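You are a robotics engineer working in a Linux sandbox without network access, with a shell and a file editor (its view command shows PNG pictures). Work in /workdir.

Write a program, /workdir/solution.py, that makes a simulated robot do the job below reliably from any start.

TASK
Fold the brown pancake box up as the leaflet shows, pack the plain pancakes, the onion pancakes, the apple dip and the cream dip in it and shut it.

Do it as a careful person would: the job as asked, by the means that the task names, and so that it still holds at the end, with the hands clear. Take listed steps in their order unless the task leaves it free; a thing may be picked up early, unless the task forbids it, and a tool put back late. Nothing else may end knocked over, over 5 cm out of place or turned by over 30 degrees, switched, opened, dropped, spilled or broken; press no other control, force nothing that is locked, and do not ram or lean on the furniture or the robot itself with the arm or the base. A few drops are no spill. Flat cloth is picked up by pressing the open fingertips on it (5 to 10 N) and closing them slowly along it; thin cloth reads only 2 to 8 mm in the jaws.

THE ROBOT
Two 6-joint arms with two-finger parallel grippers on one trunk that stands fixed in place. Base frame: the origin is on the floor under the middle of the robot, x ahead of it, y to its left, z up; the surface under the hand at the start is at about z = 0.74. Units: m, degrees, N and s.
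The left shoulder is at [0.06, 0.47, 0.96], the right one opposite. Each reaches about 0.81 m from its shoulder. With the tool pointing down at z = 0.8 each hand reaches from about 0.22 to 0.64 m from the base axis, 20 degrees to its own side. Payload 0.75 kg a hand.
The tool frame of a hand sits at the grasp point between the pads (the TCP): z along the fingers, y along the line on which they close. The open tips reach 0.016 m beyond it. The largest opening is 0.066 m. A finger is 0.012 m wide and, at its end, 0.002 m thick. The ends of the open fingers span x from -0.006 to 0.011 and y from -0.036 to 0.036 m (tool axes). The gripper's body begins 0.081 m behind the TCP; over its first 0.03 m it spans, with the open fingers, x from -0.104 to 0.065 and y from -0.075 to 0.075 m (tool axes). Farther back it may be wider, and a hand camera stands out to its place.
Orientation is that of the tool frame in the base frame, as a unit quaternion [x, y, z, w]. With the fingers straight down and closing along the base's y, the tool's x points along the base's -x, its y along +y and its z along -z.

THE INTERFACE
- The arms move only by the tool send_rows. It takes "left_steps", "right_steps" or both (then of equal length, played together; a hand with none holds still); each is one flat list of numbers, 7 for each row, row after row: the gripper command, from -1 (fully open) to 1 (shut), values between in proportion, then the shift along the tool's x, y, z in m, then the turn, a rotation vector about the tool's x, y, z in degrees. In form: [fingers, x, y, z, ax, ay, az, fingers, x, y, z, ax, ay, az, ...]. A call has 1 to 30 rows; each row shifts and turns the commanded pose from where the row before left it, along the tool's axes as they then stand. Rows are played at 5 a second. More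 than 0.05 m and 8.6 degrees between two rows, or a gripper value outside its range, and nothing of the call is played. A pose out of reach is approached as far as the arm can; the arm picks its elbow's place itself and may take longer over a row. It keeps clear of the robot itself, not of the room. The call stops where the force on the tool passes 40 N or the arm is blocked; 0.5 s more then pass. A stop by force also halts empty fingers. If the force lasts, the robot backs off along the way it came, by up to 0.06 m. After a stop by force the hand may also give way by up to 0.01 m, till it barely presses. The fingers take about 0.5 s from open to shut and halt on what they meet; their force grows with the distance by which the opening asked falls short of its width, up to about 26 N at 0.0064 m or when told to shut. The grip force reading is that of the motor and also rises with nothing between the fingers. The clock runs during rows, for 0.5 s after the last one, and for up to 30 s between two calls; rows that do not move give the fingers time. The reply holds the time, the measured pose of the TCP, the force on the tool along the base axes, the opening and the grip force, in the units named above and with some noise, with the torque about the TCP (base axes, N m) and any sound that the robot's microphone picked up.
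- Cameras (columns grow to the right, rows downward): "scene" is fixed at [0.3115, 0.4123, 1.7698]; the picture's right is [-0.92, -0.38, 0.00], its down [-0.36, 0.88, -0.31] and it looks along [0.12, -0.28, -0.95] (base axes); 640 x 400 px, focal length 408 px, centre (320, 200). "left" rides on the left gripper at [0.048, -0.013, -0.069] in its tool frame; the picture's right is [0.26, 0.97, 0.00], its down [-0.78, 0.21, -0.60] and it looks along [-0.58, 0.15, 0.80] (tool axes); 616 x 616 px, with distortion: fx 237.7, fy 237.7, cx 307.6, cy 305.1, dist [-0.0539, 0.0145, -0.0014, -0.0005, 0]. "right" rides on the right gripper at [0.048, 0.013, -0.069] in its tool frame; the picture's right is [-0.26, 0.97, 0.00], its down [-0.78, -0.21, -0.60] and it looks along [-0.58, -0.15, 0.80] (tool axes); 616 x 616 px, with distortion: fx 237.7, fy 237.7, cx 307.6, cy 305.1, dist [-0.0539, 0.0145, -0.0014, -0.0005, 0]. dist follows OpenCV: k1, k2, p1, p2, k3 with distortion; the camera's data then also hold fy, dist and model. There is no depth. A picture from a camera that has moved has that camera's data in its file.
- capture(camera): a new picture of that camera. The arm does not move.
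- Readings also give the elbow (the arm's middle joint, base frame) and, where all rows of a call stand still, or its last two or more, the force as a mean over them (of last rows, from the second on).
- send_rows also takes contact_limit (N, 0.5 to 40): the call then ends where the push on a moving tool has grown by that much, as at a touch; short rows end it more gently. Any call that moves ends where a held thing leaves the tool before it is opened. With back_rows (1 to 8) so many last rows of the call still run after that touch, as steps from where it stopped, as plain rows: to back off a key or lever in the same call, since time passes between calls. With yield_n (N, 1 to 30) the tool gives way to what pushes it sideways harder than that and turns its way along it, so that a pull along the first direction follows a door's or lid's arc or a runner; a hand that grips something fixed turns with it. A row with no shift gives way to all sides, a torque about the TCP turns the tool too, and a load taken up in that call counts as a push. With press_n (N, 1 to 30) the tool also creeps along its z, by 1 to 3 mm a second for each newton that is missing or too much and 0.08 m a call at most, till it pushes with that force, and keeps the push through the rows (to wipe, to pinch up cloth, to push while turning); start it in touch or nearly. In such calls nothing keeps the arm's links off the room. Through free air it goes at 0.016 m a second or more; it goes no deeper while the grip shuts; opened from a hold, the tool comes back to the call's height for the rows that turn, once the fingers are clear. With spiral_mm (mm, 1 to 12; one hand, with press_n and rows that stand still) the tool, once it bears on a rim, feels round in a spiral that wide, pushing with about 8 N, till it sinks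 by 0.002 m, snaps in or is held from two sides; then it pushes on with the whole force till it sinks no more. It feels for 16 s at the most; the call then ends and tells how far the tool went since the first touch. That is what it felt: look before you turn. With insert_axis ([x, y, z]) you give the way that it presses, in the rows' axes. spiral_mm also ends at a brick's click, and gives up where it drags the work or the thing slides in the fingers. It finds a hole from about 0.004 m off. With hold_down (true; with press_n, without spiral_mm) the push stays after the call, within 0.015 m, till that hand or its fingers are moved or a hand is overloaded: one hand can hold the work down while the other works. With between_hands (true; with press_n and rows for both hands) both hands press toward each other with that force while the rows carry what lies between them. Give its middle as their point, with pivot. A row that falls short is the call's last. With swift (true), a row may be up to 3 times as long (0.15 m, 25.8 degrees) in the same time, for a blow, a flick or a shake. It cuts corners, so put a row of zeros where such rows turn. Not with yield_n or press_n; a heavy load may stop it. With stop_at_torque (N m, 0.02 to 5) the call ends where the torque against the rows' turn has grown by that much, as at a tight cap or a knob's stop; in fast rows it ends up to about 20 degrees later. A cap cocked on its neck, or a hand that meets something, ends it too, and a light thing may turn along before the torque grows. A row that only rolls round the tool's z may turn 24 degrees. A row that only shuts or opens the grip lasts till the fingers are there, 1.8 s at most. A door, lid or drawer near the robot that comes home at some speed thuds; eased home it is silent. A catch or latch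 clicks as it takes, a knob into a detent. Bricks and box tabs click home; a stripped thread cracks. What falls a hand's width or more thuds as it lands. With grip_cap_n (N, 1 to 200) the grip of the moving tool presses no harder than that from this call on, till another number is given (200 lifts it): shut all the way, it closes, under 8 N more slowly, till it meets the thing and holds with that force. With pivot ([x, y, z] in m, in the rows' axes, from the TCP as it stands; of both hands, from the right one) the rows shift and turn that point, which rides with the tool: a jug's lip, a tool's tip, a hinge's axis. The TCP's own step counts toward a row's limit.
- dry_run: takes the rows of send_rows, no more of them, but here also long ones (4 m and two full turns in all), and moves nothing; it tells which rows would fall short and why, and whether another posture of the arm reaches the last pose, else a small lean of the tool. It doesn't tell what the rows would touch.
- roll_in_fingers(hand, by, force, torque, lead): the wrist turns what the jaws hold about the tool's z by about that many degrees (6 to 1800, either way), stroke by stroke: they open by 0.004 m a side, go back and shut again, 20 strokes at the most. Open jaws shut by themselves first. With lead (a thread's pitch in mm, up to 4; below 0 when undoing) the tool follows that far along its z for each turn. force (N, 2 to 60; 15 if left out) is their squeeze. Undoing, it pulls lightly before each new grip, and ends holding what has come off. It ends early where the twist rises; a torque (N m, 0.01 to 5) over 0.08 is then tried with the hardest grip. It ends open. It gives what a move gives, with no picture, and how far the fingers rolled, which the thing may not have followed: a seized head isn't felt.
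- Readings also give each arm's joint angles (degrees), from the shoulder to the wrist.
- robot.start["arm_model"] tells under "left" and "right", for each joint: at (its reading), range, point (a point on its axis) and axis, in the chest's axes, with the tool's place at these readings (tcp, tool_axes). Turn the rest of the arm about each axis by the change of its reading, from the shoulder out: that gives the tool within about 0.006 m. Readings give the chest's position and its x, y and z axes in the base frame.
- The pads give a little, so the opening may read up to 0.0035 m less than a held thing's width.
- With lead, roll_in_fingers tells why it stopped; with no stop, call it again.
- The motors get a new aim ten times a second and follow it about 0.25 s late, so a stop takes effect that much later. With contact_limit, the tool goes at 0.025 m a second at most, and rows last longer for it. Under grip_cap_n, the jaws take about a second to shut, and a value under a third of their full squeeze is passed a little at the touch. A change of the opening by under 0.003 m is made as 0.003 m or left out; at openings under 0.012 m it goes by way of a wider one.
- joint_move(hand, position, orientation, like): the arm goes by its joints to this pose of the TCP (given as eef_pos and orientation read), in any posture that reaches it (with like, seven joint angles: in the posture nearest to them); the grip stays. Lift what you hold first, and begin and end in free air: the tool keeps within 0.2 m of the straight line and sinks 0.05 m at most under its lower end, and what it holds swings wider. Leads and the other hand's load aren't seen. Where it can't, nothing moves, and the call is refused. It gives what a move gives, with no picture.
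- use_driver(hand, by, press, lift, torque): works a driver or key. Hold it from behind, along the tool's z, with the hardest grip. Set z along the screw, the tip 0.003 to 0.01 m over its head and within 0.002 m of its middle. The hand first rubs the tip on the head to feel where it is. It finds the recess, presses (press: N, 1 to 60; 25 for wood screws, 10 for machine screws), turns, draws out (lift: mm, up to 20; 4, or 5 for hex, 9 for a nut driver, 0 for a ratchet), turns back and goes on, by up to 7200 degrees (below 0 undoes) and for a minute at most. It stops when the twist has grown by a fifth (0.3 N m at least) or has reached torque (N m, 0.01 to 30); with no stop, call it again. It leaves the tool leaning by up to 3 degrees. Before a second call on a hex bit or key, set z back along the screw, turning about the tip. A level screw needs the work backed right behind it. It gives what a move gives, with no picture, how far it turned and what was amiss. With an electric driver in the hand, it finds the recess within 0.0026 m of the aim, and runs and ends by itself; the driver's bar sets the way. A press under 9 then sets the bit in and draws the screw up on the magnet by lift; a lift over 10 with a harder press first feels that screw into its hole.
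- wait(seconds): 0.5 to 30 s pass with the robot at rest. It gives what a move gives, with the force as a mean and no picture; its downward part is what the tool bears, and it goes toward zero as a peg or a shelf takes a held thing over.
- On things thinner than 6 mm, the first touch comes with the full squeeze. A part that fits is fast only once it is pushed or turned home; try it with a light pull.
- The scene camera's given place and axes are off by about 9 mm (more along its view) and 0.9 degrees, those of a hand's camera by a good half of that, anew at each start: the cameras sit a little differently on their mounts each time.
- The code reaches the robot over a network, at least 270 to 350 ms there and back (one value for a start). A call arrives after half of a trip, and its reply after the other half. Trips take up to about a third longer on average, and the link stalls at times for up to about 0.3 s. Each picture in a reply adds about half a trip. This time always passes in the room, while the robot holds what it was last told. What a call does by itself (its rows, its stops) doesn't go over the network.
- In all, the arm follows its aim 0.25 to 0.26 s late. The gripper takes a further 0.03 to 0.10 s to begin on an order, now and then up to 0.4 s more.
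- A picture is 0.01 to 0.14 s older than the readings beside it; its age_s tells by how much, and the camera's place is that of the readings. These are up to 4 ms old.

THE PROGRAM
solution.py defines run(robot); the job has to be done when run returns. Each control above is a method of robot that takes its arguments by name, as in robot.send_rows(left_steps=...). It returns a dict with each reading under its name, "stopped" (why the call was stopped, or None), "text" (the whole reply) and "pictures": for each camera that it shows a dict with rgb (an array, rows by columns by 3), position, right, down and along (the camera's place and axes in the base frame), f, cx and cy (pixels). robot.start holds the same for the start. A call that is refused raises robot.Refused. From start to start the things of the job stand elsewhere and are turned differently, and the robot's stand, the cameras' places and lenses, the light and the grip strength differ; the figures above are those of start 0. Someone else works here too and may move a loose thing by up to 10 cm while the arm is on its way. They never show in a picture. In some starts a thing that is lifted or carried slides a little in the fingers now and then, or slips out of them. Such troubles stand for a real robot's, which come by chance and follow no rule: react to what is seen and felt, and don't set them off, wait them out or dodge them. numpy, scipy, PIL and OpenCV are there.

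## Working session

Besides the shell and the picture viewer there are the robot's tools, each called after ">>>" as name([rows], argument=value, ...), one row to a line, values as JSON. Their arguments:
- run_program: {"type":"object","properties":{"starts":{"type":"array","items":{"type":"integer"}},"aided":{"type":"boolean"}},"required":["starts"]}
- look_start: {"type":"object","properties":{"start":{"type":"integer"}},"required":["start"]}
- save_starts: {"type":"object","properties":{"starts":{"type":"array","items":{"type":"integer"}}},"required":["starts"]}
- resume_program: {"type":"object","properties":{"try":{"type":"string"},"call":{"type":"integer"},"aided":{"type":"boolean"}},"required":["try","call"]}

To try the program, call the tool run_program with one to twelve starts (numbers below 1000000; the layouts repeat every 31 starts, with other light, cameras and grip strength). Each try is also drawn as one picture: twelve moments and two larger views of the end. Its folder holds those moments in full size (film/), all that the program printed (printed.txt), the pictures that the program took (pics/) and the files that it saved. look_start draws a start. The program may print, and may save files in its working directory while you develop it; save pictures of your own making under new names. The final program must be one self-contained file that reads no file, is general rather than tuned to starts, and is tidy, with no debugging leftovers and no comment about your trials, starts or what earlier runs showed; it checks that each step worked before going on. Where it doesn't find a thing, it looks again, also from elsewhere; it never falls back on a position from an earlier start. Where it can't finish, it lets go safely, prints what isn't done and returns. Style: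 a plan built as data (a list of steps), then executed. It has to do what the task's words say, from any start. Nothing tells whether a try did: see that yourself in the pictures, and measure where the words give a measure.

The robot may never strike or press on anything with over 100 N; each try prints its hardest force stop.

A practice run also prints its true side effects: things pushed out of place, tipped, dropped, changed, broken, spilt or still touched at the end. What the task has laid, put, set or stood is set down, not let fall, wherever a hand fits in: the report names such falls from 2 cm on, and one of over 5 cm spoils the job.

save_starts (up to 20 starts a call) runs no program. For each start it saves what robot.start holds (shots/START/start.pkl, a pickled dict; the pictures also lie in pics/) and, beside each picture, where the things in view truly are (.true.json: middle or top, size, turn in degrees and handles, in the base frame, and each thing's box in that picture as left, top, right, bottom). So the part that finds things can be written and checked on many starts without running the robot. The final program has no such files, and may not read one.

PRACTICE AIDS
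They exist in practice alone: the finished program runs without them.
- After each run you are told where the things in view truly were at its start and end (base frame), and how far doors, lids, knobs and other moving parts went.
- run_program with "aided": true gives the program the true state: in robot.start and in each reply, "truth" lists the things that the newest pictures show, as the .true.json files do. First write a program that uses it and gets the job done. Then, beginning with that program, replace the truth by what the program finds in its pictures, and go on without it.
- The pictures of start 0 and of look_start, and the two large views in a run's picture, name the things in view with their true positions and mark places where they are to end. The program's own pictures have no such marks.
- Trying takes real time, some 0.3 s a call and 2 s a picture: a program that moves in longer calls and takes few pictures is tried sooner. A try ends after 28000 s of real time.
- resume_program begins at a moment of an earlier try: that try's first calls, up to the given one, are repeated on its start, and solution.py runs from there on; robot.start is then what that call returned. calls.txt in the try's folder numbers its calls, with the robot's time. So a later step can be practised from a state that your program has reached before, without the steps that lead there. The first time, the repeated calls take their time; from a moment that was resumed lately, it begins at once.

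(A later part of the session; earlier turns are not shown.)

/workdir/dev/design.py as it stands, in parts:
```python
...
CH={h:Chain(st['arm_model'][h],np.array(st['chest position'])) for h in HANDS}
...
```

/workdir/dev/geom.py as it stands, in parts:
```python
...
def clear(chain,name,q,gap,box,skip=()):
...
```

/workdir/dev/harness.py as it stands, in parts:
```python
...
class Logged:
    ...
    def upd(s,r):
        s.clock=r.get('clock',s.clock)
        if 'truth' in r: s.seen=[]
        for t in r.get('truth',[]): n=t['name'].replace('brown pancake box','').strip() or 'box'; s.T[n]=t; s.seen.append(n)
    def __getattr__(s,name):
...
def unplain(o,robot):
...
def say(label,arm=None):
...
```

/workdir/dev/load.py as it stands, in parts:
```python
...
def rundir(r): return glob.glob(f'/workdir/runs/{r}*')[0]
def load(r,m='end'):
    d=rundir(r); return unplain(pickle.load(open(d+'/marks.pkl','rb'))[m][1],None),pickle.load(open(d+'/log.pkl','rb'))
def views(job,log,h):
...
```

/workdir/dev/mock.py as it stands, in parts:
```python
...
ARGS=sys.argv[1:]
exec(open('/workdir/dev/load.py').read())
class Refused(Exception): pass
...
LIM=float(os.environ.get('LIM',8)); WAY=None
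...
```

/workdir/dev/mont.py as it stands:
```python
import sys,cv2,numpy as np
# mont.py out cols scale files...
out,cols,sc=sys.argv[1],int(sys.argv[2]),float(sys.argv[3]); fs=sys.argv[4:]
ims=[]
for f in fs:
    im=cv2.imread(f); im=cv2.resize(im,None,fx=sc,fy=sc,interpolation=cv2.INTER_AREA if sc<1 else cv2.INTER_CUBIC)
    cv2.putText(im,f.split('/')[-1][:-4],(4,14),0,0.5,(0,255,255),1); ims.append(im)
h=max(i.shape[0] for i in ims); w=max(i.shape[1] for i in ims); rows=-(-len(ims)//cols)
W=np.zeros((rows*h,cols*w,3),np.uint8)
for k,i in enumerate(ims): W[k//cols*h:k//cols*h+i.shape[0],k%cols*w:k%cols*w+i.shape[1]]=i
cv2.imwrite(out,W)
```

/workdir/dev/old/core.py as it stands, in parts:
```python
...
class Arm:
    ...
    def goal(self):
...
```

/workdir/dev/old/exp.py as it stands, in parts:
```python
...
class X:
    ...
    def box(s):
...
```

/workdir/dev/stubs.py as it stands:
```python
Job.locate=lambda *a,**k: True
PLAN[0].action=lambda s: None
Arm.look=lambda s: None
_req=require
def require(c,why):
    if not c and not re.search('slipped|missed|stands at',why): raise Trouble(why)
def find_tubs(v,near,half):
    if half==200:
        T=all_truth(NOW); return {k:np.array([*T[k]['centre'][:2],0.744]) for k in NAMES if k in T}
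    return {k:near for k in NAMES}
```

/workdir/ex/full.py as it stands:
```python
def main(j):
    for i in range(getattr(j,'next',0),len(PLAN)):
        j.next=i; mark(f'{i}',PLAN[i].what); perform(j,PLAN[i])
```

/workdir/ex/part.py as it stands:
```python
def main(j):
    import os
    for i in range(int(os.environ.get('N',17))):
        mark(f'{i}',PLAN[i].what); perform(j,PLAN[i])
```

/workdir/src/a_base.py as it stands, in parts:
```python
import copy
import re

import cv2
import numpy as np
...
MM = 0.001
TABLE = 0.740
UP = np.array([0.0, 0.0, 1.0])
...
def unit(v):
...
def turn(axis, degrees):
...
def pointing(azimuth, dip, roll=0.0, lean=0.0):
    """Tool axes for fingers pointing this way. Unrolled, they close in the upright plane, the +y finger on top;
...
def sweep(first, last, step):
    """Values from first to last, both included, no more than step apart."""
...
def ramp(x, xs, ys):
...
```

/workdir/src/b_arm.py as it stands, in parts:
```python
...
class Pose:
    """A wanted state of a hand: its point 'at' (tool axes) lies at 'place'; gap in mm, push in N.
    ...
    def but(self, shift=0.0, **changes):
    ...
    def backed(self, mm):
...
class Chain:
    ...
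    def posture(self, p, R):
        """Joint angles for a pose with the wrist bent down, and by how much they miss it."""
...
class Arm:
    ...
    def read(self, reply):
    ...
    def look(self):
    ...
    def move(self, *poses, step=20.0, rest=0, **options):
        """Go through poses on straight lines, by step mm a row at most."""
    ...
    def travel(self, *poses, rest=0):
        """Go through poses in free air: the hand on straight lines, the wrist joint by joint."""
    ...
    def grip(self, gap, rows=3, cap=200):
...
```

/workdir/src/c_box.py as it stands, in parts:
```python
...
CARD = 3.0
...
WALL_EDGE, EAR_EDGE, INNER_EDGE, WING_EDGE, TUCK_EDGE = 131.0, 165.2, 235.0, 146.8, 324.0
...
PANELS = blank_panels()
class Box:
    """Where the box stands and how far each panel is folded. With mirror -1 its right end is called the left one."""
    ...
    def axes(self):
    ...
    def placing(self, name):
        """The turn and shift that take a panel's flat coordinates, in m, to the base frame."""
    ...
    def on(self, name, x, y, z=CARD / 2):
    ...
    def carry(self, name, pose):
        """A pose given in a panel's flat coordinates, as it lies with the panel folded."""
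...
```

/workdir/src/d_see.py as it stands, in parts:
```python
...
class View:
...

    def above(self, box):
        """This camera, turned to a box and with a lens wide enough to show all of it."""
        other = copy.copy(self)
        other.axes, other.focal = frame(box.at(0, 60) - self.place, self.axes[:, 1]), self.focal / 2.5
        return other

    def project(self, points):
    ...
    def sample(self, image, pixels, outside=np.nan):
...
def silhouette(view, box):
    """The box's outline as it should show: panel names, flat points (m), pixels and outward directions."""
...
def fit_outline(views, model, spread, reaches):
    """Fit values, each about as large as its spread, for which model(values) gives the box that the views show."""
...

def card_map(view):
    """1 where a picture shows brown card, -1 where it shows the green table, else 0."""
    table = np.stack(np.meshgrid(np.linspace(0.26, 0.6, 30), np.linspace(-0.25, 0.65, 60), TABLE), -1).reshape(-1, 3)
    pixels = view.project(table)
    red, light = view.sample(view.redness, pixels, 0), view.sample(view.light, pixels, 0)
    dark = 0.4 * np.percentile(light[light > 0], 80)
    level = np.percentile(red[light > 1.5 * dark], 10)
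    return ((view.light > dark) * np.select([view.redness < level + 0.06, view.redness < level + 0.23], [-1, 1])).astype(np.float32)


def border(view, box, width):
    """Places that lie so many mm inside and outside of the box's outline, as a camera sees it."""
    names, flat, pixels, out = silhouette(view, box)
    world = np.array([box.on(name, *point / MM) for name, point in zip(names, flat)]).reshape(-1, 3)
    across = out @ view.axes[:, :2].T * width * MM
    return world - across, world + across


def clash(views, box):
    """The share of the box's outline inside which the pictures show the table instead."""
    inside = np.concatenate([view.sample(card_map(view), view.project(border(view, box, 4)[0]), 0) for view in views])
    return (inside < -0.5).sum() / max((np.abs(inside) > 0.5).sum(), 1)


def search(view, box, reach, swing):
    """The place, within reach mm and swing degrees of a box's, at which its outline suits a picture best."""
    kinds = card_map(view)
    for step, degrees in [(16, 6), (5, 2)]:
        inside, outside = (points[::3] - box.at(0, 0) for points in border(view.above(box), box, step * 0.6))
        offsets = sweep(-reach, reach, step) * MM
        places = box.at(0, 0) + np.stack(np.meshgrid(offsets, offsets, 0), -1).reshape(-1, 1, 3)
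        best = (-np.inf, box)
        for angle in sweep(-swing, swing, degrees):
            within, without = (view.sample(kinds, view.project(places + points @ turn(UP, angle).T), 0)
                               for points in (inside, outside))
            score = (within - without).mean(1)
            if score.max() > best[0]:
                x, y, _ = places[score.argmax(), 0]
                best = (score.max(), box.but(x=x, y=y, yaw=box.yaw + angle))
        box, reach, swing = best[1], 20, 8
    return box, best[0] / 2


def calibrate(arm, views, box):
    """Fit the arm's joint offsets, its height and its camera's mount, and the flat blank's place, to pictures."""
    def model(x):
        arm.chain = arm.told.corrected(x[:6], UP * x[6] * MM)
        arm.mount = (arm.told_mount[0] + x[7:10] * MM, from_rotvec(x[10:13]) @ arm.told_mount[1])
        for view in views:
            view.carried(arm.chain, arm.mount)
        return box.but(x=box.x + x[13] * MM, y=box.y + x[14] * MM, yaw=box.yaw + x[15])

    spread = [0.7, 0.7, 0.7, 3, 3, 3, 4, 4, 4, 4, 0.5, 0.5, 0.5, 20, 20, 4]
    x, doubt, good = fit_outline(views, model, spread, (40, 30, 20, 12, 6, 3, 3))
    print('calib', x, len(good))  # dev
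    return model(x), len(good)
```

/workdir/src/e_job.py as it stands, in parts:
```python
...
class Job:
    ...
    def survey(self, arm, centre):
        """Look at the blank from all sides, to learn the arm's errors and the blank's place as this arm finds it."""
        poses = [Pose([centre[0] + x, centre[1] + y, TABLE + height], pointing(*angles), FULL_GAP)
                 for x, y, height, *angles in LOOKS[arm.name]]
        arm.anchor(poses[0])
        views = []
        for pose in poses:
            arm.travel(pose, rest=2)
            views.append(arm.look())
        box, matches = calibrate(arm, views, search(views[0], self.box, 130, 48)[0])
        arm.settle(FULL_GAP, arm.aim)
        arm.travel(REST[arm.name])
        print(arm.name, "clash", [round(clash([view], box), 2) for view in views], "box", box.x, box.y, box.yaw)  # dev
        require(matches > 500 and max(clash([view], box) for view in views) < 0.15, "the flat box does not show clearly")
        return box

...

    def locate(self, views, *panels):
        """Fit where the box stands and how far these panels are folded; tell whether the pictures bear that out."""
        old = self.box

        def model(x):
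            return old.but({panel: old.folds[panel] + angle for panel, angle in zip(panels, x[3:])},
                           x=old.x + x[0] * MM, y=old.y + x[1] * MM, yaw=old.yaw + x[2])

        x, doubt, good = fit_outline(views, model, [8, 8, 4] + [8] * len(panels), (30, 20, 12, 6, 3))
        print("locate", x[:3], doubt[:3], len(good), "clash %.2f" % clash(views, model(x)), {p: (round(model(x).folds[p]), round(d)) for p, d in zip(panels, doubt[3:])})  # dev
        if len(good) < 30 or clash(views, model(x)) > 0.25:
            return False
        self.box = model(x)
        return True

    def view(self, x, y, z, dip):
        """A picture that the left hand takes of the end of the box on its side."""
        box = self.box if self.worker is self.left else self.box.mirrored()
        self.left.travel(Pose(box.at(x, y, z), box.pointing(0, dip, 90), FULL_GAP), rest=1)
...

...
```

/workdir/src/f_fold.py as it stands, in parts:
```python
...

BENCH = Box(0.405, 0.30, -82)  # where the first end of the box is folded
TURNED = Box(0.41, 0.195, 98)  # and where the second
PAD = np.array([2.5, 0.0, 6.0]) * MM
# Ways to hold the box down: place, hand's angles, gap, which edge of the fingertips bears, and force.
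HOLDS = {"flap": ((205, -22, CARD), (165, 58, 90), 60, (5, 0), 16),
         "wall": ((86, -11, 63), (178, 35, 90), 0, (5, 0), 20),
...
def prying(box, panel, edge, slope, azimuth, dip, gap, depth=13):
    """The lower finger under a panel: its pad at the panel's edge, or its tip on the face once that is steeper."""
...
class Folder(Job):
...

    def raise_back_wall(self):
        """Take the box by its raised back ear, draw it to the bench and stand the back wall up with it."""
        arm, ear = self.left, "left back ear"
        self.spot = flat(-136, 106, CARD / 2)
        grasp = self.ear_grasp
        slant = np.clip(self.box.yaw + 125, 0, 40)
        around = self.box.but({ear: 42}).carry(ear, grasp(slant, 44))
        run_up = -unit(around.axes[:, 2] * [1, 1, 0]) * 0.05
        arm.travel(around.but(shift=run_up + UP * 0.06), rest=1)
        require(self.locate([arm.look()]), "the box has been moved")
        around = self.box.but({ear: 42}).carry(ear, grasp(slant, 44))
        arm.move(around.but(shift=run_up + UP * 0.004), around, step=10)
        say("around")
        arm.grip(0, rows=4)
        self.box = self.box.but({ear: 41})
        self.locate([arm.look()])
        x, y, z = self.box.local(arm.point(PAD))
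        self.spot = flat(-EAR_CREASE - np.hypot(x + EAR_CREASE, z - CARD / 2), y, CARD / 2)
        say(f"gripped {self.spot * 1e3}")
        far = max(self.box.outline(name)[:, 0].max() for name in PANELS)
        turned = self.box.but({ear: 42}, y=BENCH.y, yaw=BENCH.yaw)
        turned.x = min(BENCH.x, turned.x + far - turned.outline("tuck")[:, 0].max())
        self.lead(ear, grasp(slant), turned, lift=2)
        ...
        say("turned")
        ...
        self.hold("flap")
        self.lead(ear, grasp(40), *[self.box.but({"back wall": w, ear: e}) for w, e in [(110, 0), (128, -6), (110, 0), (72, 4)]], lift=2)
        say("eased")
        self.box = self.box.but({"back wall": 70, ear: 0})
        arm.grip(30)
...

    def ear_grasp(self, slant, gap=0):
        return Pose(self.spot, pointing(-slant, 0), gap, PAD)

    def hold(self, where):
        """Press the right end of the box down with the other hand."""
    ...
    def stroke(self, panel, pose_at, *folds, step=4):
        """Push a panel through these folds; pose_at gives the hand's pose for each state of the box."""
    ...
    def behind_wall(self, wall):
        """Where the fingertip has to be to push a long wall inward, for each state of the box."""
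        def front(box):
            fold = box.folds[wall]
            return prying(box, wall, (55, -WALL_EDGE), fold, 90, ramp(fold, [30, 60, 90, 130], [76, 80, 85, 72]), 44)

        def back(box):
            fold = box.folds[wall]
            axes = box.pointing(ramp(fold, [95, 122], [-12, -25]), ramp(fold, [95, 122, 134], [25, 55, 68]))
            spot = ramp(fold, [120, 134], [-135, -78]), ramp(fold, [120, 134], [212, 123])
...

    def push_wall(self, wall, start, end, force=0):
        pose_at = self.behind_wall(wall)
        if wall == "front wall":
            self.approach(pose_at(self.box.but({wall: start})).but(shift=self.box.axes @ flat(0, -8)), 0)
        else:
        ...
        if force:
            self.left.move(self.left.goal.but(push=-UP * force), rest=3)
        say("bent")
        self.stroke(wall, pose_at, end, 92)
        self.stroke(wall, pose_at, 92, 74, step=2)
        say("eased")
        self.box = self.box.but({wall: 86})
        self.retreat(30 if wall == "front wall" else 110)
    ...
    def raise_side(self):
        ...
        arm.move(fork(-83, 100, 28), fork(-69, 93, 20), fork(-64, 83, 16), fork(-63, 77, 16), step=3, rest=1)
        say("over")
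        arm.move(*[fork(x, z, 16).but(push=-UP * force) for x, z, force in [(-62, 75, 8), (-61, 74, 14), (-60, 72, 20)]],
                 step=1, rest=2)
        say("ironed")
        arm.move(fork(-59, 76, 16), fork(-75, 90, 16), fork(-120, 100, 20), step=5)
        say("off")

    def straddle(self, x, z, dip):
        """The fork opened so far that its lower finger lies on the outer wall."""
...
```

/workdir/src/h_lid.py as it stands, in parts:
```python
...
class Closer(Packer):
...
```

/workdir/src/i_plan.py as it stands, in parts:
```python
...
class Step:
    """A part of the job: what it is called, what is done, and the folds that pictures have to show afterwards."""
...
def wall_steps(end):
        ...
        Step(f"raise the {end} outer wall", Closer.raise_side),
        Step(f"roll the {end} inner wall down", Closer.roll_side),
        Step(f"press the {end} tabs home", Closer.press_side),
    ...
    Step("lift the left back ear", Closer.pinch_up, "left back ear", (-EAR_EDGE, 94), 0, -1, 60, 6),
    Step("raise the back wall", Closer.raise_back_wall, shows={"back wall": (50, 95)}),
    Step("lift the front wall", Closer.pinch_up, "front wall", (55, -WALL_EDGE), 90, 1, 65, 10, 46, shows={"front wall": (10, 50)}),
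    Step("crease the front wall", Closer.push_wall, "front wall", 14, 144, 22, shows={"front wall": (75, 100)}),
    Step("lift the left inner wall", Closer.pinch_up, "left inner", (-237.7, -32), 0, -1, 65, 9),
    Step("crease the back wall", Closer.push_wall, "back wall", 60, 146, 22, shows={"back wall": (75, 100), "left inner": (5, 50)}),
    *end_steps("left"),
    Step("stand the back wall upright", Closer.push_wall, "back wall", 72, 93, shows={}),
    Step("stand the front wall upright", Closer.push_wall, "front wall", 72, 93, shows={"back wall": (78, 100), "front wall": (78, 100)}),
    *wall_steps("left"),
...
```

```bash
cd /workdir
python3 - <<'E'
s=open('src/d_see.py').read()
a=s.index('def card_map(view)'); b=s.index('def border(')
s=s[:a]+s[b:]
s=s.replace('''    def above(self, box):''','''    @cached_property
    def kinds(self):
        """1 where the picture shows brown card, -1 where it shows the green table, else 0."""
        pixels = self.project(np.stack(np.meshgrid(sweep(0.26, 0.6, 0.01), sweep(-0.25, 0.65, 0.01), TABLE), -1))
        red, light = self.sample(self.redness, pixels, 0), self.sample(self.light, pixels, 0)
        dark = 0.4 * np.percentile(light[light > 0], 80)
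        red = self.redness - np.percentile(red[light > 1.5 * dark], 10)
        return (self.light > dark) * np.select([red < 0.06, red < 0.23], [-1.0, 1.0])

    def kind_at(self, points):
        return self.sample(self.kinds, self.project(points), 0)

    def above(self, box):''')
a=s.index('def border('); b=s.index('def search(')
s=s[:a]+'''def border(view, box, width):
    """Places that lie so many mm inside and outside of the box's outline, as a camera sees it."""
    names, flat, _, out = silhouette(view, box)
    for name in set(names):
        R, t = box.placing(name)
        flat[names == name] = flat[names == name] @ R.T + t
    across = out @ view.axes[:, :2].T * width * MM
    return flat - across, flat + across


def clash(views, box):
    """The share of the box's outline inside which the pictures show the table instead."""
    inside = np.concatenate([view.kind_at(border(view, box, 4)[0]) for view in views])
    return (inside < -0.5).sum() / max((np.abs(inside) > 0.5).sum(), 1)


def likeliest_fold(views, box, panel):
    """The fold of a panel that suits the pictures best; where they tell little, the one that it is taken to have."""
    def score(fold):
        total = -0.1 * abs(fold - box.folds[panel])
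        for view in views:
            inside, outside = map(view.kind_at, border(view, box.but({panel: fold}), 4))
            total += ((inside > 0.5) & (outside < -0.5)).sum() - (inside < -0.5).sum()
        return total

    return max([box.folds[panel], *range(0, 106, 3)], key=score)


'''+s[b:]
s=s.replace('''    kinds = card_map(view)
''','')
s=s.replace('''            within, without = (view.sample(kinds, view.project(places + points @ turn(UP, angle).T), 0)
                               for points in (inside, outside))
''','''            within, without = (view.kind_at(places + points @ turn(UP, angle).T) for points in (inside, outside))
''')
open('src/d_see.py','w').write(s)
s=open('src/a_base.py').read()
s=s.replace('import re\n','import re\nfrom functools import cached_property\n',1)
open('src/a_base.py','w').write(s)
E
cat > dev/t_fold.py <<'E'
exec(open('/workdir/dev/load.py').read())
# t_fold.py run : check the fold scan on each inspect pair, with wrong priors
run=sys.argv[1]; d=rundir(run); M=pickle.load(open(d+'/marks.pkl','rb')); log=pickle.load(open(d+'/log.pkl','rb')); base=M['end'][0]-(len(log)-1)
for m in sys.argv[2:]:
    m,*ps=m.split(':'); j=unplain(M[m][1],None); n=M[m][0]-base; V=[v for v in views(j,log[:n+1],'left')][-2:]
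    T={}
    for _,_,r in log[:n+1]:
        for t in r.get('truth',[]): T[t['name'].replace('brown pancake box','').strip()]=t
    for p in ps:
        p=p.replace('_',' '); tn=p.replace('inner','inner wall')
        t=time.time(); print(m,p,'true',T[tn].get('now'),'belief %.0f'%j.box.folds[p],[(q,round(likeliest_fold(V,j.box.but({p:q}),p))) for q in (0,30,60,86)],'%.1fs'%((time.time()-t)/4))
E
python3 dev/t_fold.py 054 3:back_wall:left_back_ear:front_wall 4:front_wall:back_wall 5:front_wall:back_wall 7:back_wall:left_inner:front_wall
```

```text
3 back wall true 58.9 belief 53 [(0, 57), (30, 57), (60, 57), (86, 57)] 0.6s
3 left back ear true 10.2 belief 0 [(0, 6), (30, 6), (60, 6), (86, 6)] 0.6s
3 front wall true 1.1 belief 0 [(0, 0), (30, 0), (60, 0), (86, 0)] 0.6s
4 front wall true 21.0 belief 20 [(0, 18), (30, 18), (60, 18), (86, 18)] 0.6s
4 back wall true 52.1 belief 53 [(0, 57), (30, 57), (60, 57), (86, 57)] 0.6s
5 front wall true 76.5 belief 77 [(0, 75), (30, 75), (60, 75), (86, 75)] 0.6s
5 back wall true 52.0 belief 53 [(0, 57), (30, 57), (60, 57), (86, 57)] 0.6s
7 back wall true 51.9 belief 82 [(0, 57), (30, 57), (60, 57), (86, 57)] 0.6s
7 left inner true 22.4 belief 22 [(0, 12), (30, 18), (60, 18), (86, 18)] 0.6s
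7 front wall true 76.5 belief 77 [(0, 75), (30, 75), (60, 75), (86, 75)] 0.6s
```

```bash
cd /workdir && ls runs/054_start2/pics | grep png | tail -14 | tr '\n' ' '; python3 dev/mont.py /tmp/m.png 3 0.7 $(ls runs/054_start2/pics/*left.png | tail -10 | sed -n '1,2p;6,7p;9,10p')
```

```text
042_right.png 046_left.png 059_left.png 062_left.png 085_left.png 088_left.png 091_left.png 102_left.png 104_left.png 117_left.png 119_left.png 121_left.png 142_left.png 144_left.png 
```

View /tmp/m.png

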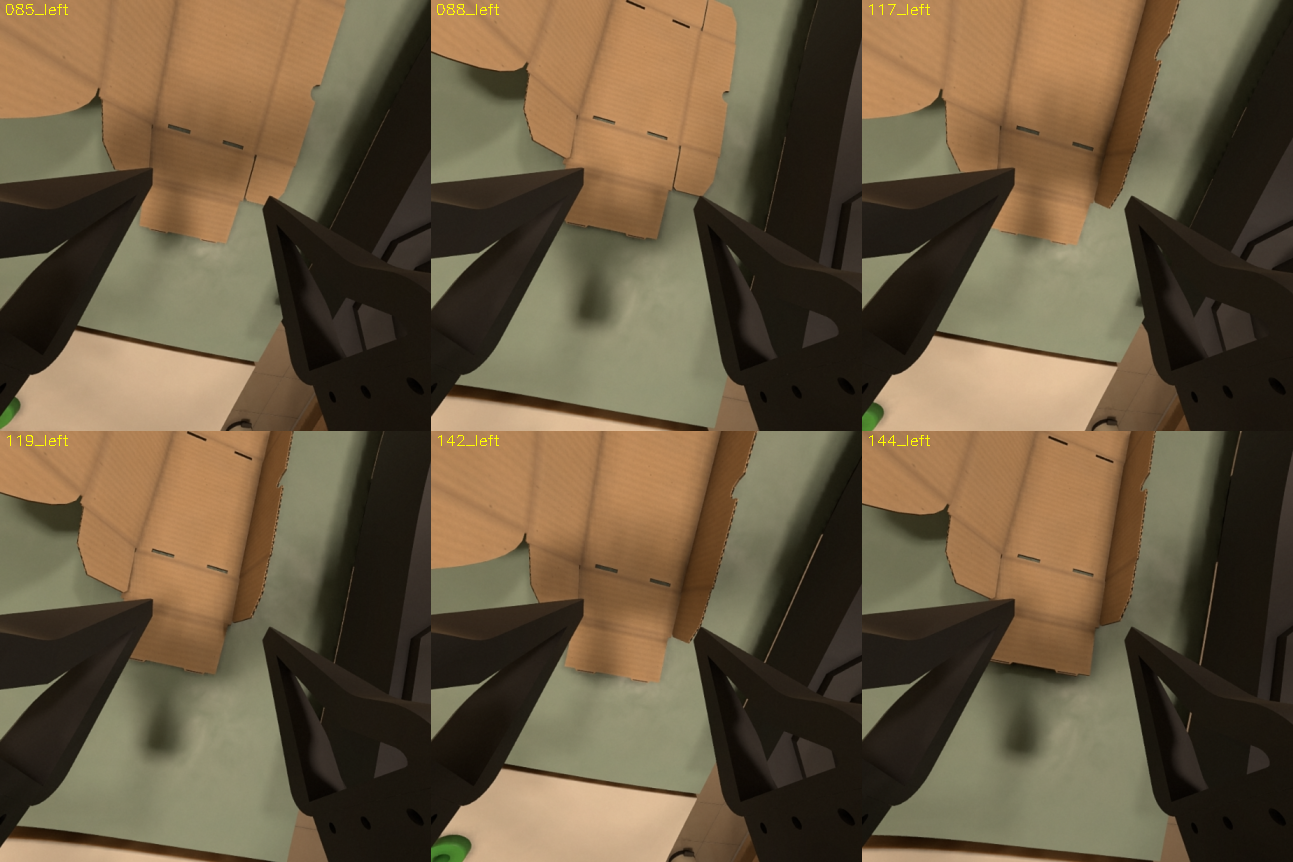

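```bash
cd /workdir && python3 - <<'E'
s=open('src/e_job.py').read()
a=s.index('    def locate(self'); b=s.index('    def view(self')
s=s[:a]+'''    def locate(self, views, *panels):
        """Fit where the box stands and how far these panels are folded; tell whether the pictures bear that out."""
        box, matches = fit_box(views, self.box, panels)
        for panel in panels:
            fold = likeliest_fold(views, box, panel)
            if abs(fold - box.folds[panel]) > 10:
                print("scan", panel, fold)  # dev
                box, matches = fit_box(views, box.but({panel: fold}), panels)
        if matches < 30 or clash(views, box) > 0.25:
            return False
        self.box = box
        return True

'''+s[b:]
s=s.replace("[round(clash([view], box), 2) for view in views]","np.array([clash([view], box) for view in views])")
open('src/e_job.py','w').write(s)
s=open('src/d_see.py').read()
s=s.replace('''def calibrate(''','''def fit_box(views, box, panels):
    """The box, moved and with these panels turned to suit the pictures, and at how many points it does."""
    def model(x):
        return box.but({panel: box.folds[panel] + angle for panel, angle in zip(panels, x[3:])},
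                       x=box.x + x[0] * MM, y=box.y + x[1] * MM, yaw=box.yaw + x[2])

    x, doubt, good = fit_outline(views, model, [8, 8, 4] + [8] * len(panels), (30, 20, 12, 6, 3))
    print("  fit", x[:3].round(1), doubt[:3].round(1), len(good), "clash %.2f" % clash(views, model(x)), *[f"{p} {model(x).folds[p]:.0f}+-{d:.0f}" for p, d in zip(panels, doubt[3:])])  # dev
    return model(x), len(good)


def calibrate(''')
open('src/d_see.py','w').write(s)

s=open('src/f_fold.py').read()
s=s.replace("BENCH = Box(0.405, 0.30, -82)","BENCH = Box(0.42, 0.30, -85)")
a=s.index('    def raise_back_wall'); b=s.index('        far = max(')
s=s[:a]+'''    def raise_back_wall(self):
        """Take the box by its raised back ear, draw it to the bench and stand the back wall up with it."""
        arm, ear = self.left, "left back ear"
        slant = np.clip(self.box.yaw + 125, 0, 40)

        def grasp(slant, gap=0):
            return Pose(flat(-136, 106, CARD / 2), pointing(-slant, 0), gap, PAD)

        around = self.box.but({ear: 42}).carry(ear, grasp(slant, 44))
        run_up = -unit(around.axes[:, 2] * [1, 1, 0]) * 0.05
        arm.travel(around.but(shift=run_up + UP * 0.06), rest=1)
        require(self.locate([arm.look()]), "the box has been moved")
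        self.box = self.box.but({ear: 42})
        around = self.box.carry(ear, grasp(slant, 44))
        arm.move(around.but(shift=run_up + UP * 0.004), around, step=10)
        say("around")
        arm.grip(0, rows=4)
        say("gripped")
        require(arm.opening > 0.8, f"the {ear} was missed")
'''+s[b:]
a=s.index('    def ear_grasp'); b=s.index('    def hold(self')
s=s[:a]+s[b:]
s=s.replace('''self.box = self.box.but({"back wall": 70, ear: 0})''','''self.box = self.box.but({"back wall": 56, ear: 5})''')
s=s.replace('''            return prying(box, wall, (55, -WALL_EDGE), fold, 90, ramp(fold, [30, 60, 90, 130], [76, 80, 85, 72]), 44)''',
'''            return prying(box, wall, (55, -WALL_EDGE), fold, 90, ramp(fold, [30, 60, 90, 130], [76, 80, 85, 72]), 44,
                          ramp(fold, [120, 140], [13, 9]))''')
a=s.index('    def push_wall'); b=s.index('        if wall == "front wall":\n            self.approach')
s=s[:a]+'''    def push_wall(self, wall, end, force=0):
        """Push a long wall over to an angle, press on it there, and let it come back gently."""
        pose_at, start = self.behind_wall(wall), np.clip(self.box.folds[wall] - 10, 14, 70)
'''+s[b:]
s=s.replace('''            self.left.move(self.left.goal.but(push=-UP * force), rest=3)
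        say("bent")
        self.stroke(wall, pose_at, end, 92)
        self.stroke(wall, pose_at, 92, 74, step=2)
        say("eased")
        self.box = self.box.but({wall: 86})''','''            say("over")
            inward = -self.box.axes[:, 1] * PANELS[wall][1][1]
            self.left.move(self.left.goal.but(push=(0.22 * inward - UP) * force), rest=3)
        say("bent")
        self.stroke(wall, pose_at, end, 92)
        self.stroke(wall, pose_at, 92, 72, step=2)
        say("eased")
        self.box = self.box.but({wall: 84})''')
open('src/f_fold.py','w').write(s)
s=open('src/i_plan.py').read()
s=s.replace('''    Step("crease the front wall", Closer.push_wall, "front wall", 14, 144, 22, shows={"front wall": (75, 100)}),''',
'''    Step("raise the front wall", Closer.push_wall, "front wall", 135, shows={"front wall": (50, 100)}),
    Step("crease the front wall", Closer.push_wall, "front wall", 145, 22, shows={"front wall": (75, 100)}),''')
s=s.replace('"back wall", 60, 146, 22','"back wall", 146, 22').replace('"back wall", 72, 93','"back wall", 93').replace('"front wall", 72, 93','"front wall", 93').replace('"back wall": (50, 95)','"back wall": (35, 95)')
open('src/i_plan.py','w').write(s)
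E
sed -i "s/'slipped|missed|stands at'/'slipped|missed|stands at|click'/" dev/stubs.py
N=18 python3 dev/mock.py ex/part.py 2 | grep -E 'guard|easel|shoulder|:[0-3]\(|:-|LIMIT|MOCK|TROUBLE|Q5' | cut -c1-200; LIM=22 N=18 python3 dev/mock.py ex/part.py 9 | grep -oE '^  ! . [a-z_:0-9/]*|(guard|easel|shoulder):[-0-9]*\([a-z0-9]*' | grep -B1 -E '^(guard|easel|shoulder)' | grep -v '^--' | paste -sd' ' | fold -w 220
```

```text
TROUBLE the left arm does not reach [0.599 0.546 0.884] ['perform:66', 'push_wall:170', 'approach:49', 'travel2:69', 'travel:243', 'reached:179']
```

```bash
cd /workdir && cat > /tmp/t2.py <<'E'
exec(open('/workdir/dev/design.py').read())
for fold in (30,40,50,60,70):
    box=BENCH.but({'back wall':fold}); out=''
    for az,dip in ((-12,25),(0,25),(10,25),(0,35),(10,35)):
        for back in (0,80):
            p=Pose(box.on('back wall',-135,212,-9),box.pointing(az,dip),0).backed(back); q,m=CH['left'].posture(p.tcp,p.axes)
            c=clear(CH['left'],'left',q,0,box.but({'back wall':fold+8}),PANELS); k=min(c,key=lambda k:c[k][0])
            out+=f" |{az},{dip},{back}:{'MISS' if m>.002 else ''}{q[[1,3,4,5]].round().astype(int)} {k[:6]}{c[k][0]:.0f}" if back==80 else f" |{k[:6]}{c[k][0]:.0f} q5={q[4]:.0f}"
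    print(fold,out)
E
python3 /tmp/t2.py
```

```text
30  |easel28 q5=103 |-12,25,80:MISS[  70   64  118 -175] guard162 |left w20 q5=89 |0,25,80:[ 64  59  98 152] table71 |left w19 q5=78 |10,25,80:[ 54  63  86 146] table71 |left w14 q5=83 |0,35,80:[ 57  51  93 154] left w89 |left w13 q5=72 |10,35,80:[ 48  55  81 151] left w90
40  |left w22 q5=102 |-12,25,80:MISS[  70   69  123 -175] guard163 |left w20 q5=88 |0,25,80:[ 59  59  98 150] table92 |left w18 q5=78 |10,25,80:[ 49  63  86 146] table92 |left w14 q5=83 |0,35,80:[ 52  51  93 153] left w89 |left w13 q5=73 |10,35,80:[ 44  55  81 152] left w89
50  |left w23 q5=100 |-12,25,80:[ 70  58 114 158] left w98 |left w20 q5=88 |0,25,80:[ 53  58  97 149] left w96 |left w18 q5=78 |10,25,80:[ 44  62  87 145] left w95 |left w14 q5=82 |0,35,80:[ 47  51  93 152] left w90 |left w12 q5=73 |10,35,80:[ 39  55  82 151] left w88
60  |left w24 q5=99 |-12,25,80:[ 60  56 111 152] left w100 |left w20 q5=87 |0,25,80:[ 48  58  97 147] left w97 |left w17 q5=78 |10,25,80:[ 40  62  87 144] left w94 |left w14 q5=82 |0,35,80:[ 42  51  92 151] left w91 |left w11 q5=72 |10,35,80:[ 34  54  82 150] left w88
70  |left w25 q5=98 |-12,25,80:[ 53  54 109 148] left w103 |left w20 q5=87 |0,25,80:[ 43  57  97 144] left w98 |left w16 q5=78 |10,25,80:[ 35  61  87 142] left w94 |left w14 q5=81 |0,35,80:[ 37  50  92 149] left w93 |left w10 q5=72 |10,35,80:[ 30  54  82 149] left w89
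```

```bash
cd /workdir && python3 - <<'E'
s=open('src/f_fold.py').read()
s=s.replace("ramp(fold, [95, 122], [-12, -25])","ramp(fold, [45, 70, 95, 122], [4, -12, -12, -25])")
s=s.replace("[(110, 0), (128, -6), (110, 0), (72, 4)]","[(110, 0), (132, -7), (110, 0), (70, 4)]")
open('src/f_fold.py','w').write(s)
E
(N=18 python3 dev/mock.py ex/part.py 2 | grep -E 'guard|easel|shoulder|:[0-3]\(|:-|LIMIT|MOCK|TROUBLE|Q5' | cut -c1-200) & (LIM=22 N=18 python3 dev/mock.py ex/part.py 9 | grep -E 'guard|easel|shoulder|TROUBLE' | sed -E 's/(left|right|front|back|table|lid|tuck|floor)[a-z ]*:[-0-9]+\([^)]*\) ?//g' | cut -c1-200); wait
```

```text
TROUBLE the left arm does not reach [0.515 0.436 0.768] ['perform:66', 'raise_back_wall:109', 'lead:44', 'steer2:63', 'steer:36', 'move:232', 'joints:183', 'reached:179']
  ! l perform:66/square_ear:217  LIMIT 7 [   4.   -2.  135.   -4.   33. -168.]
  ! l perform:66/square_ear:217  LIMIT 4 [   4.   -1.  132.   -1.   45. -171.]
  ! l perform:66/roll_side:260 left front ear:0(finger@7/12)
```

```bash
cd /workdir && python3 - <<'E'
s=open('src/f_fold.py').read()
s=s.replace("BENCH = Box(0.42, 0.30, -85)","BENCH = Box(0.428, 0.30, -82)")
s=s.replace("turned.x = min(BENCH.x, turned.x","turned.x = min(0.40, turned.x")
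open('src/f_fold.py','w').write(s)
E
cat > dev/flags.sh <<'E'
#!/bin/bash
# flags.sh ex N starts... : only the serious mock flags
ex=$1; export N=$2; shift 2
for s in "$@"; do (LIM=20 python3 dev/mock.py $ex $s | sed -E 's/(left|right|front|back|table|lid|tuck|floor|arm)[a-z ]*:([4-9]|1[0-9]|20)\([^)]*\) ?//g' | grep -E '\(|LIMIT|MOCK|TROUBLE|Q5' | grep -E '^  !|MOCK|TROUBLE' | cut -c1-200 | sed "s/^/$s/") & done; wait
E
chmod +x dev/flags.sh; nproc; dev/flags.sh ex/part.py 18 9 1
```

```text
2
9  ! l perform:66/raise_back_wall:109 LIMIT 5 [-11.  65.  58.  34. 107. 153.]
9  ! r raise_back_wall:119/hold:134  LIMIT 6 [ 51.  64.  45.  23.  45. 135.]
9  ! r raise_back_wall:119/hold:135  LIMIT 5 [ 51.  65.  45.  24.  44. 135.]
9  ! l perform:66/roll_side:260 left front ear:0(finger@7/12) 
9  ! r turn_box:298/unhold:141  LIMIT 5 [ 51.  65.  45.  24.  44. 135.]
1  ! l perform:66/raise_back_wall:101 easel:12(cam@5/12) 
1  ! r raise_back_wall:119/hold:134  LIMIT 6 [ 51.  64.  45.  23.  45. 136.]
1  ! r raise_back_wall:119/hold:135  LIMIT 5 [ 51.  65.  45.  23.  44. 135.]
1  ! l perform:66/roll_side:260 left front ear:0(finger@7/12) 
1  ! r turn_box:298/unhold:141  LIMIT 5 [ 51.  65.  45.  23.  44. 135.]
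```

```bash
cd /workdir && sed -i 's/"flap": ((205, -22, CARD), (165, 58, 90)/"flap": ((210, -24, CARD), (165, 53, 90)/' src/f_fold.py && ./mk.py ex/full.py 054_start2 2
```

```text
resume 054_start2 call 43
```

>>> resume_program(try="054_start2", call=43, aided=true)

```text
start 2: the program ran to its end; ended at 400 s after 99 calls; force stops 0; side effects: cake box right inner is still touched; picture: runs/055_start2/film.png
truly, at the start (base frame, m): brown pancake box middle [0.328, 0.255, 0.741], turned -89.0 degrees; plain pancakes middle [0.412, -0.047, 0.757], turned -22.0 degrees; brown pancake box inside top [0.332, 0.255, 0.743], turned -89.0 degrees; onion pancakes middle [0.453, -0.167, 0.757], turned -22.0 degrees; apple dip middle [0.488, -0.077, 0.757], turned -22.0 degrees; cream dip middle [0.377, -0.136, 0.757], turned -22.0 degrees; brown pancake box back wall middle [0.429, 0.256, 0.741], turned to -0.0 degrees (shut 90.0, open 0.0); brown pancake box lid middle [0.527, 0.257, 0.741], turned to 0.0 degrees (shut 90.0, open 0.0); brown pancake box left back ear middle [0.426, 0.387, 0.741], turned to 0.0 degrees (shut 90.0, open 0.0); brown pancake box right inner wall middle [0.33, 0.051, 0.741], turned to 0.0 degrees (shut 90.0, open 0.0); brown pancake box left lid wing middle [0.528, 0.373, 0.741], turned to 0.0 degrees (shut 90.0, open 0.0); brown pancake box right back ear middle [0.429, 0.125, 0.741], turned to 0.0 degrees (shut 90.0, open 0.0); brown pancake box left outer wall middle [0.326, 0.39, 0.741], turned to 0.0 degrees (shut 90.0, open 0.0); brown pancake box right wall top middle [0.33, 0.085, 0.741], turned to 0.0 degrees (shut 90.0, open 0.0); brown pancake box right lid wing middle [0.531, 0.142, 0.741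], turned to 0.0 degrees (shut 90.0, open 0.0); small red tray middle [0.433, -0.107, 0.746], turned -22.0 degrees
truly, at the end (base frame, m): brown pancake box middle [0.42, 0.3, 0.742], turned -85.0 degrees; plain pancakes middle [0.412, -0.047, 0.757], turned -21.0 degrees; brown pancake box inside top [0.424, 0.301, 0.743], turned -85.0 degrees; onion pancakes middle [0.453, -0.167, 0.757], turned -21.0 degrees; apple dip middle [0.488, -0.077, 0.757], turned -21.0 degrees; brown pancake box right inner wall middle [0.437, 0.097, 0.741], turned to 0.2 degrees (shut 90.0, open 0.0); brown pancake box right wall top middle [0.434, 0.131, 0.741], turned to -0.2 degrees (shut 90.0, open 0.0); brown pancake box right outer wall middle [0.431, 0.166, 0.742], turned to 0.0 degrees (shut 90.0, open 0.0); brown pancake box right front ear middle [0.353, 0.163, 0.77], turned to -4.6 degrees (shut 90.0, open 0.0); brown pancake box left inner wall middle [0.404, 0.501, 0.754], turned to 23.1 degrees (shut 90.0, open 0.0); brown pancake box right back ear middle [0.514, 0.177, 0.769], turned to -8.7 degrees (shut 90.0, open 0.0); brown pancake box left wall top middle [0.406, 0.47, 0.742], turned to -0.2 degrees (shut 90.0, open 0.0); brown pancake box left front ear middle [0.366, 0.397, 0.778], turned to 87.8 degrees (shut 90.0, open 0.0); brown pancake box left outer wall middle [0.409, 0.435, 0.742], turned to 0.0 degrees (shut 90.0, open 0.0); brown pancake box left back ear middle [0.46, 0.407, 0.78], turned to 84.3 degrees (shut 90.0, open 0.0); brown pancake box left lid wing middle [0.518, 0.424, 0.868], turned to 1.4 degrees (shut 90.0, open 0.0)
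truly, parts that move: brown pancake box back wall turns from 90 (shut) to 0 (open) degrees: -0 at the start, -0.5 to 146.2 on the way, 72.3 at the end; brown pancake box lid turns from 90 (shut) to 0 (open) degrees: 0 at the start, 0 to 1.4 on the way, 0.9 at the end; brown pancake box left back ear turns from 90 (shut) to 0 (open) degrees: 0 at the start, -20 to 152.2 on the way, 84.3 at the end; brown pancake box right inner wall turns from 90 (shut) to 0 (open) degrees: 0 at the start, 0 to 2.1 on the way, 0.2 at the end; brown pancake box left lid wing turns from 90 (shut) to 0 (open) degrees: 0 at the start, 0 to 3.6 on the way, 1.4 at the end; brown pancake box right back ear turns from 90 (shut) to 0 (open) degrees: 0 at the start, -19.3 to 0.8 on the way, -8.7 at the end; brown pancake box left outer wall turns from 90 (shut) to 0 (open) degrees: 0 at the start, -0.2 to 0.8 on the way, 0 at the end; brown pancake box right wall top turns from 90 (shut) to 0 (open) degrees: 0 at the start, -0.2 to 1.4 on the way, -0.2 at the end
op65.5 | d(-5,-6,0) bw~54 fw~82 lbe=8 lfe=-5 rfe=-5
#109 raised l(-218,-33,52) e(-3.8,-1.1,0.9) F(-5,-3,21) op60.6 | d(-5,-6,0) bw~54 fw~82 lbe=8 lfe=-5 liw=51 rfe=-5
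#110 eased l(-236,-33,29) e(-4.6,-1.2,0.2) F(-1,8,6) op60.6 | d(-5,-6,0) bw~54 fw~82 lbe=8 lfe=-5 liw=26 rfe=-5
#112 off l(-225,-34,109) e(-1.3,-1.9,1.7) F(-0,-0,-7) op65.5 | d(-5,-6,0) bw~54 fw~82 lbe=8 lfe=-5 liw=23 rfe=-5
== 7 crease the back wall #112 t=305 d(-5,-6,0) bw~54 fw~82 lbe=8 lfe=-5 liw=23 rfe=-5
#114 behind l(-135,178,96) e(0.1,-0.6,2.1) F(-2,2,4) op0.0 | d(-5,-6,0) fw~82 bw=54 lbe=8 rfe=-5
#116 over l(-81,33,41) e(-2.8,5.8,6.1) F(-3,9,8) op0.0 | d(-5,-6,0) bw=138 lbe=-3 rbe=-4
#117 bent l(-81,27,35) e(-2.7,0.5,-0.5) F(-0,5,22) op0.0 | d(-5,-6,0) bw=146 lbe=-20 rbe=-19
#119 eased l(-137,121,134) e(-2.3,-1.8,-0.0) F(3,-15,2) op0.0 | d(-5,-10,1) bw~80 fw~82 lbe=-3 rbe=-9 rfe=-5
  fit [-3.8  3.4  1. ] [0.2 0.2 0.1] 150 clash 0.01 back wall 81+-0 left inner 23+-1
scan left inner 12
  fit [ 0.  -0.1  0. ] [0.2 0.2 0.1] 154 clash 0.01 back wall 81+-0 left inner 22+-2
#124 looked l(-199,-16,122) e(-2.5,-3.2,1.5) F(3,-8,2) op65.7 | d(-1,-7,0) bw~80 fw~82 lfe=-5 liw=23 rbe=-9 rfe=-5
== 8 swing in the left back ear #124 t=343 d(-1,-7,0) bw~80 fw~82 lfe=-5 liw=23 rbe=-9 rfe=-5
#126 behind l(-142,103,13) e(-0.3,0.3,0.7) F(-1,2,4) op0.0 | d(-1,-7,0) bw~80 fw~82 lbe=-3 liw=23 rbe=-9 rfe=-5
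#129 swung l(-57,48,21) e(-2.1,-1.8,-0.0) F(-2,-7,4) op0.0 | d(-1,-7,0) bw=72 fw=82 lbe=152 rbe=-9 rfe=-5
#130 eased l(-119,22,25) e(-0.5,-3.7,0.4) F(2,-7,4) op0.0 | d(-1,-7,0) bw~72 fw~82 lbe=84 lfe=-5 liw=23 rbe=-9 rfe=-5
== 9 swing in the left front ear #131 t=371 d(-1,-7,0) bw~72 fw~82 lbe=84 lfe=-5 liw=23 rbe=-9 rfe=-5
#133 behind l(-143,-102,17) e(-1.8,0.2,3.4) F(-2,3,4) op0.0 | d(-1,-7,0) bw~72 fw=82 lfe=-5 liw=23 rbe=-9 rfe=-5
#136 swung l(-58,-49,21) e(-3.0,0.2,0.7) F(-0,9,-6) op0.0 | d(-1,-7,0) bw~72 fw=76 lbe=84 lfe=158 rbe=-9 rfe=-5
#137 eased l(-120,-24,24) e(-2.0,0.2,0.4) F(0,8,-8) op0.0 | d(-1,-7,0) bw~72 fw~76 lbe=84 lfe=88 liw=23 rbe=-9 rfe=-5
  fit [-4.5 -0.6 -1.2] [0.3 0.3 0.1] 118 clash 0.04 left back ear 91+-8 left front ear 92+-8
scan left back ear 36
  fit [-0.2  0.  -0.1] [0.3 0.3 0.1] 125 clash 0.05 left back ear 33+-1 left front ear 93+-8
#142 looked l(-203,-22,120) e(-3.7,-2.1,0.2) F(4,-8,2) op65.7 | d(-1,-2,2) bw~72 fw~76 lbe=84 lfe=88 liw=23 rbe=-9 rfe=-5
TROUBLE the left back ear stands at 33 degrees
== end  #142 t=400 d(-1,-2,2) bw~72 fw~76 lbe=84 lfe=88 liw=23 rbe=-9 rfe=-5
```

```bash
cd /workdir && head -44 runs/055_start2/printed.txt | cut -c1-170; python3 dev/mont.py /tmp/m.png 2 0.9 $(ls runs/055_start2/pics/*left.png | tail -2)
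```

```text
== 2 raise the back wall #43 t=108 d(-2,-8,-1) lbe=22
  fit [-0.1  1.2 -0.4] [0.3 0.7 0.1] 143 clash 0.01
#46 around l(-126,106,26) e(0.8,0.1,0.6) F(-2,14,-8) op44.1 | d(-1,-8,-0) lbe=22
#47 gripped l(-126,106,26) e(1.2,-0.1,0.6) F(-1,8,-2) op1.7 | d(0,-7,-0) lbe=42
#51 turned l(-126,106,27) e(0.6,-0.3,1.3) F(1,-8,4) op1.7 | d(-1,-7,-1) lbe=42
#52 10 40 l(-128,101,35) e(-0.1,-0.5,0.0) F(-2,11,-8) op1.7 | d(0,-7,0) tilt2 bw=7 fw=2 lbe=40
#53 25 27 l(-134,94,37) e(-1.5,-1.5,1.1) F(-2,10,-6) op1.9 | d(0,-7,1) tilt3 bw=19 fw=3 lbe=27
#54 45 7 l(-135,91,36) e(0.8,-1.1,1.3) F(3,-8,6) op2.1 | d(1,-9,0) tilt3 bw=37 fw=3 lbe=8
#55 62 0 l(-135,87,39) e(0.6,0.5,0.9) F(-3,10,-7) op2.1 | d(-0,-10,-1) tilt3 bw=55 fw=3
#59 hold r(211,-23,2) e(1.3,0.6,-1.2) F(4,-5,17) op59.9 | d(-2,-14,-2) tilt1 bw~59 fw~1 lbe=2 riw=2 row=-3
#61 eased l(-135,76,39) e(0.7,-3.2,0.3) F(3,-11,3) op1.7 | d(-2,-14,-2) bw~69 fw~1 lbe=6 riw=2 row=-3
#63 released l(-182,-10,115) e(0.0,0.9,0.4) F(-3,10,-5) op29.8 | d(-2,-14,-2) bw~54 fw~1 lbe=8
  fit [-8.  -0.1 -2.1] [0.2 0.2 0.1] 233 clash 0.00 back wall 54+-1
#67 looked l(-199,-20,120) e(-0.4,-0.5,-0.3) F(2,-3,2) op65.7 | d(-1,-6,0) bw~54 fw~1 lbe=8
== 3 lift the front wall #67 t=163 d(-1,-6,0) bw~54 fw~1 lbe=8
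  fit [-1.  -1.1  0.3] [0.2 0.5 0.1] 64 clash 0.00
#72 pinched l(52,-132,-0) e(-2.6,-0.8,-0.0) F(1,1,21) op65.4 | d(-2,-8,-0) bw=54
#73 raised l(52,-115,47) e(-2.7,-1.9,2.2) F(-7,-11,24) op59.9 | d(-2,-8,-0) bw=54 fw=47
#74 eased l(52,-129,26) e(-2.7,-2.8,1.6) F(1,3,12) op59.9 | d(-2,-8,-0) bw=54 fw=24
#76 off l(54,-120,103) e(-1.4,-0.4,-0.5) F(-0,-0,-7) op65.9 | d(-2,-8,-0) bw=54 fw=21
  fit [-1.8  0.7 -0.4] [0.2 0.2 0.1] 230 clash 0.00 front wall 19+-1
#80 looked l(-198,-21,119) e(1.5,-1.1,-0.7) F(4,-8,1) op65.9 | d(-1,-6,0) bw~54 fw~21 lbe=8
== 4 raise the front wall #80 t=201 d(-1,-6,0) bw~54 fw~21 lbe=8
#82 behind l(55,-138,16) e(0.2,-1.0,1.4) F(2,2,4) op43.9 | d(-1,-6,0) bw=54 fw=21
#84 bent l(58,-38,42) e(3.3,-4.7,2.2) F(-5,-10,7) op44.1 | d(0,4,-2) bw=54 fw=120
#86 eased l(54,-89,61) e(-1.3,0.2,1.0) F(8,8,-5) op43.9 | d(0,4,-2) bw=54 fw=64
  fit [ 9.6  0.1 -2.1] [0.4 0.2 0.1] 202 clash 0.00 front wall 63+-0
#91 looked l(-200,-38,120) e(-0.3,-0.7,0.3) F(5,-8,1) op65.9 | d(-1,-6,0) bw~54 fw~62 lbe=8
== 5 crease the front wall #91 t=238 d(-1,-6,0) bw~54 fw~62 lbe=8
#93 behind l(57,-115,50) e(1.8,0.7,0.4) F(2,2,3) op43.9 | d(-1,-6,0) bw=54 fw=62
#95 over l(56,-30,35) e(1.2,-4.0,2.1) F(-8,-13,10) op44.5 | d(-1,-6,0) bw=54 fw=138 rfe=-3
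#96 bent l(55,-29,30) e(0.4,-3.0,-3.1) F(-1,-4,17) op43.1 | d(-1,-6,0) bw=54 fw=144 rfe=-16
#98 eased l(54,-90,61) e(-1.4,-0.3,0.7) F(8,8,-5) op43.9 | d(-1,-6,0) bw=54 fw=82 lfe=-5 rfe=-5
  fit [ 0.7 -0.3 -0.1] [0.4 0.2 0.1] 179 clash 0.00 front wall 83+-0
#103 looked l(-202,-22,121) e(-2.0,-1.5,0.6) F(3,-7,1) op65.9 | d(-1,-6,0) bw~54 fw~82 lbe=8 lfe=-5 rfe=-5
== 6 lift the left inner wall #103 t=277 d(-1,-6,0) bw~54 fw~82 lbe=8 lfe=-5 rfe=-5
  fit [-0.3 -0.4 -0. ] [0.8 0.2 0.2] 56 clash 0.00
#108 pinched l(-240,-33,-0) e(-2.5,-1.5,-0.1) F(-2,-2,20) op65.5 | d(-5,-6,0) bw~54 fw~82 lbe=8 lfe=-5 rfe=-5
#109 raised l(-218,-33,52) e(-3.8,-1.1,0.9) F(-5,-3,21) op60.6 | d(-5,-6,0) bw~54 fw~82 lbe=8 lfe=-5 liw=51 rfe=-5
#110 eased l(-236,-33,29) e(-4.6,-1.2,0.2) F(-1,8,6) op60.6 | d(-5,-6,0) bw~54 fw~82 lbe=8 lfe=-5 liw=26 rfe=-5
#112 off l(-225,-34,109) e(-1.3,-1.9,1.7) F(-0,-0,-7) op65.5 | d(-5,-6,0) bw~54 fw~82 lbe=8 lfe=-5 liw=23 rfe=-5
== 7 crease the back wall #112 t=305 d(-5,-6,0) bw~54 fw~82 lbe=8 lfe=-5 liw=23 rfe=-5
#114 behind l(-135,178,96) e(0.1,-0.6,2.1) F(-2,2,4) op0.0 | d(-5,-6,0) fw~82 bw=54 lbe=8 rfe=-5
#116 over l(-81,33,41) e(-2.8,5.8,6.1) F(-3,9,8) op0.0 | d(-5,-6,0) bw=138 lbe=-3 rbe=-4
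```

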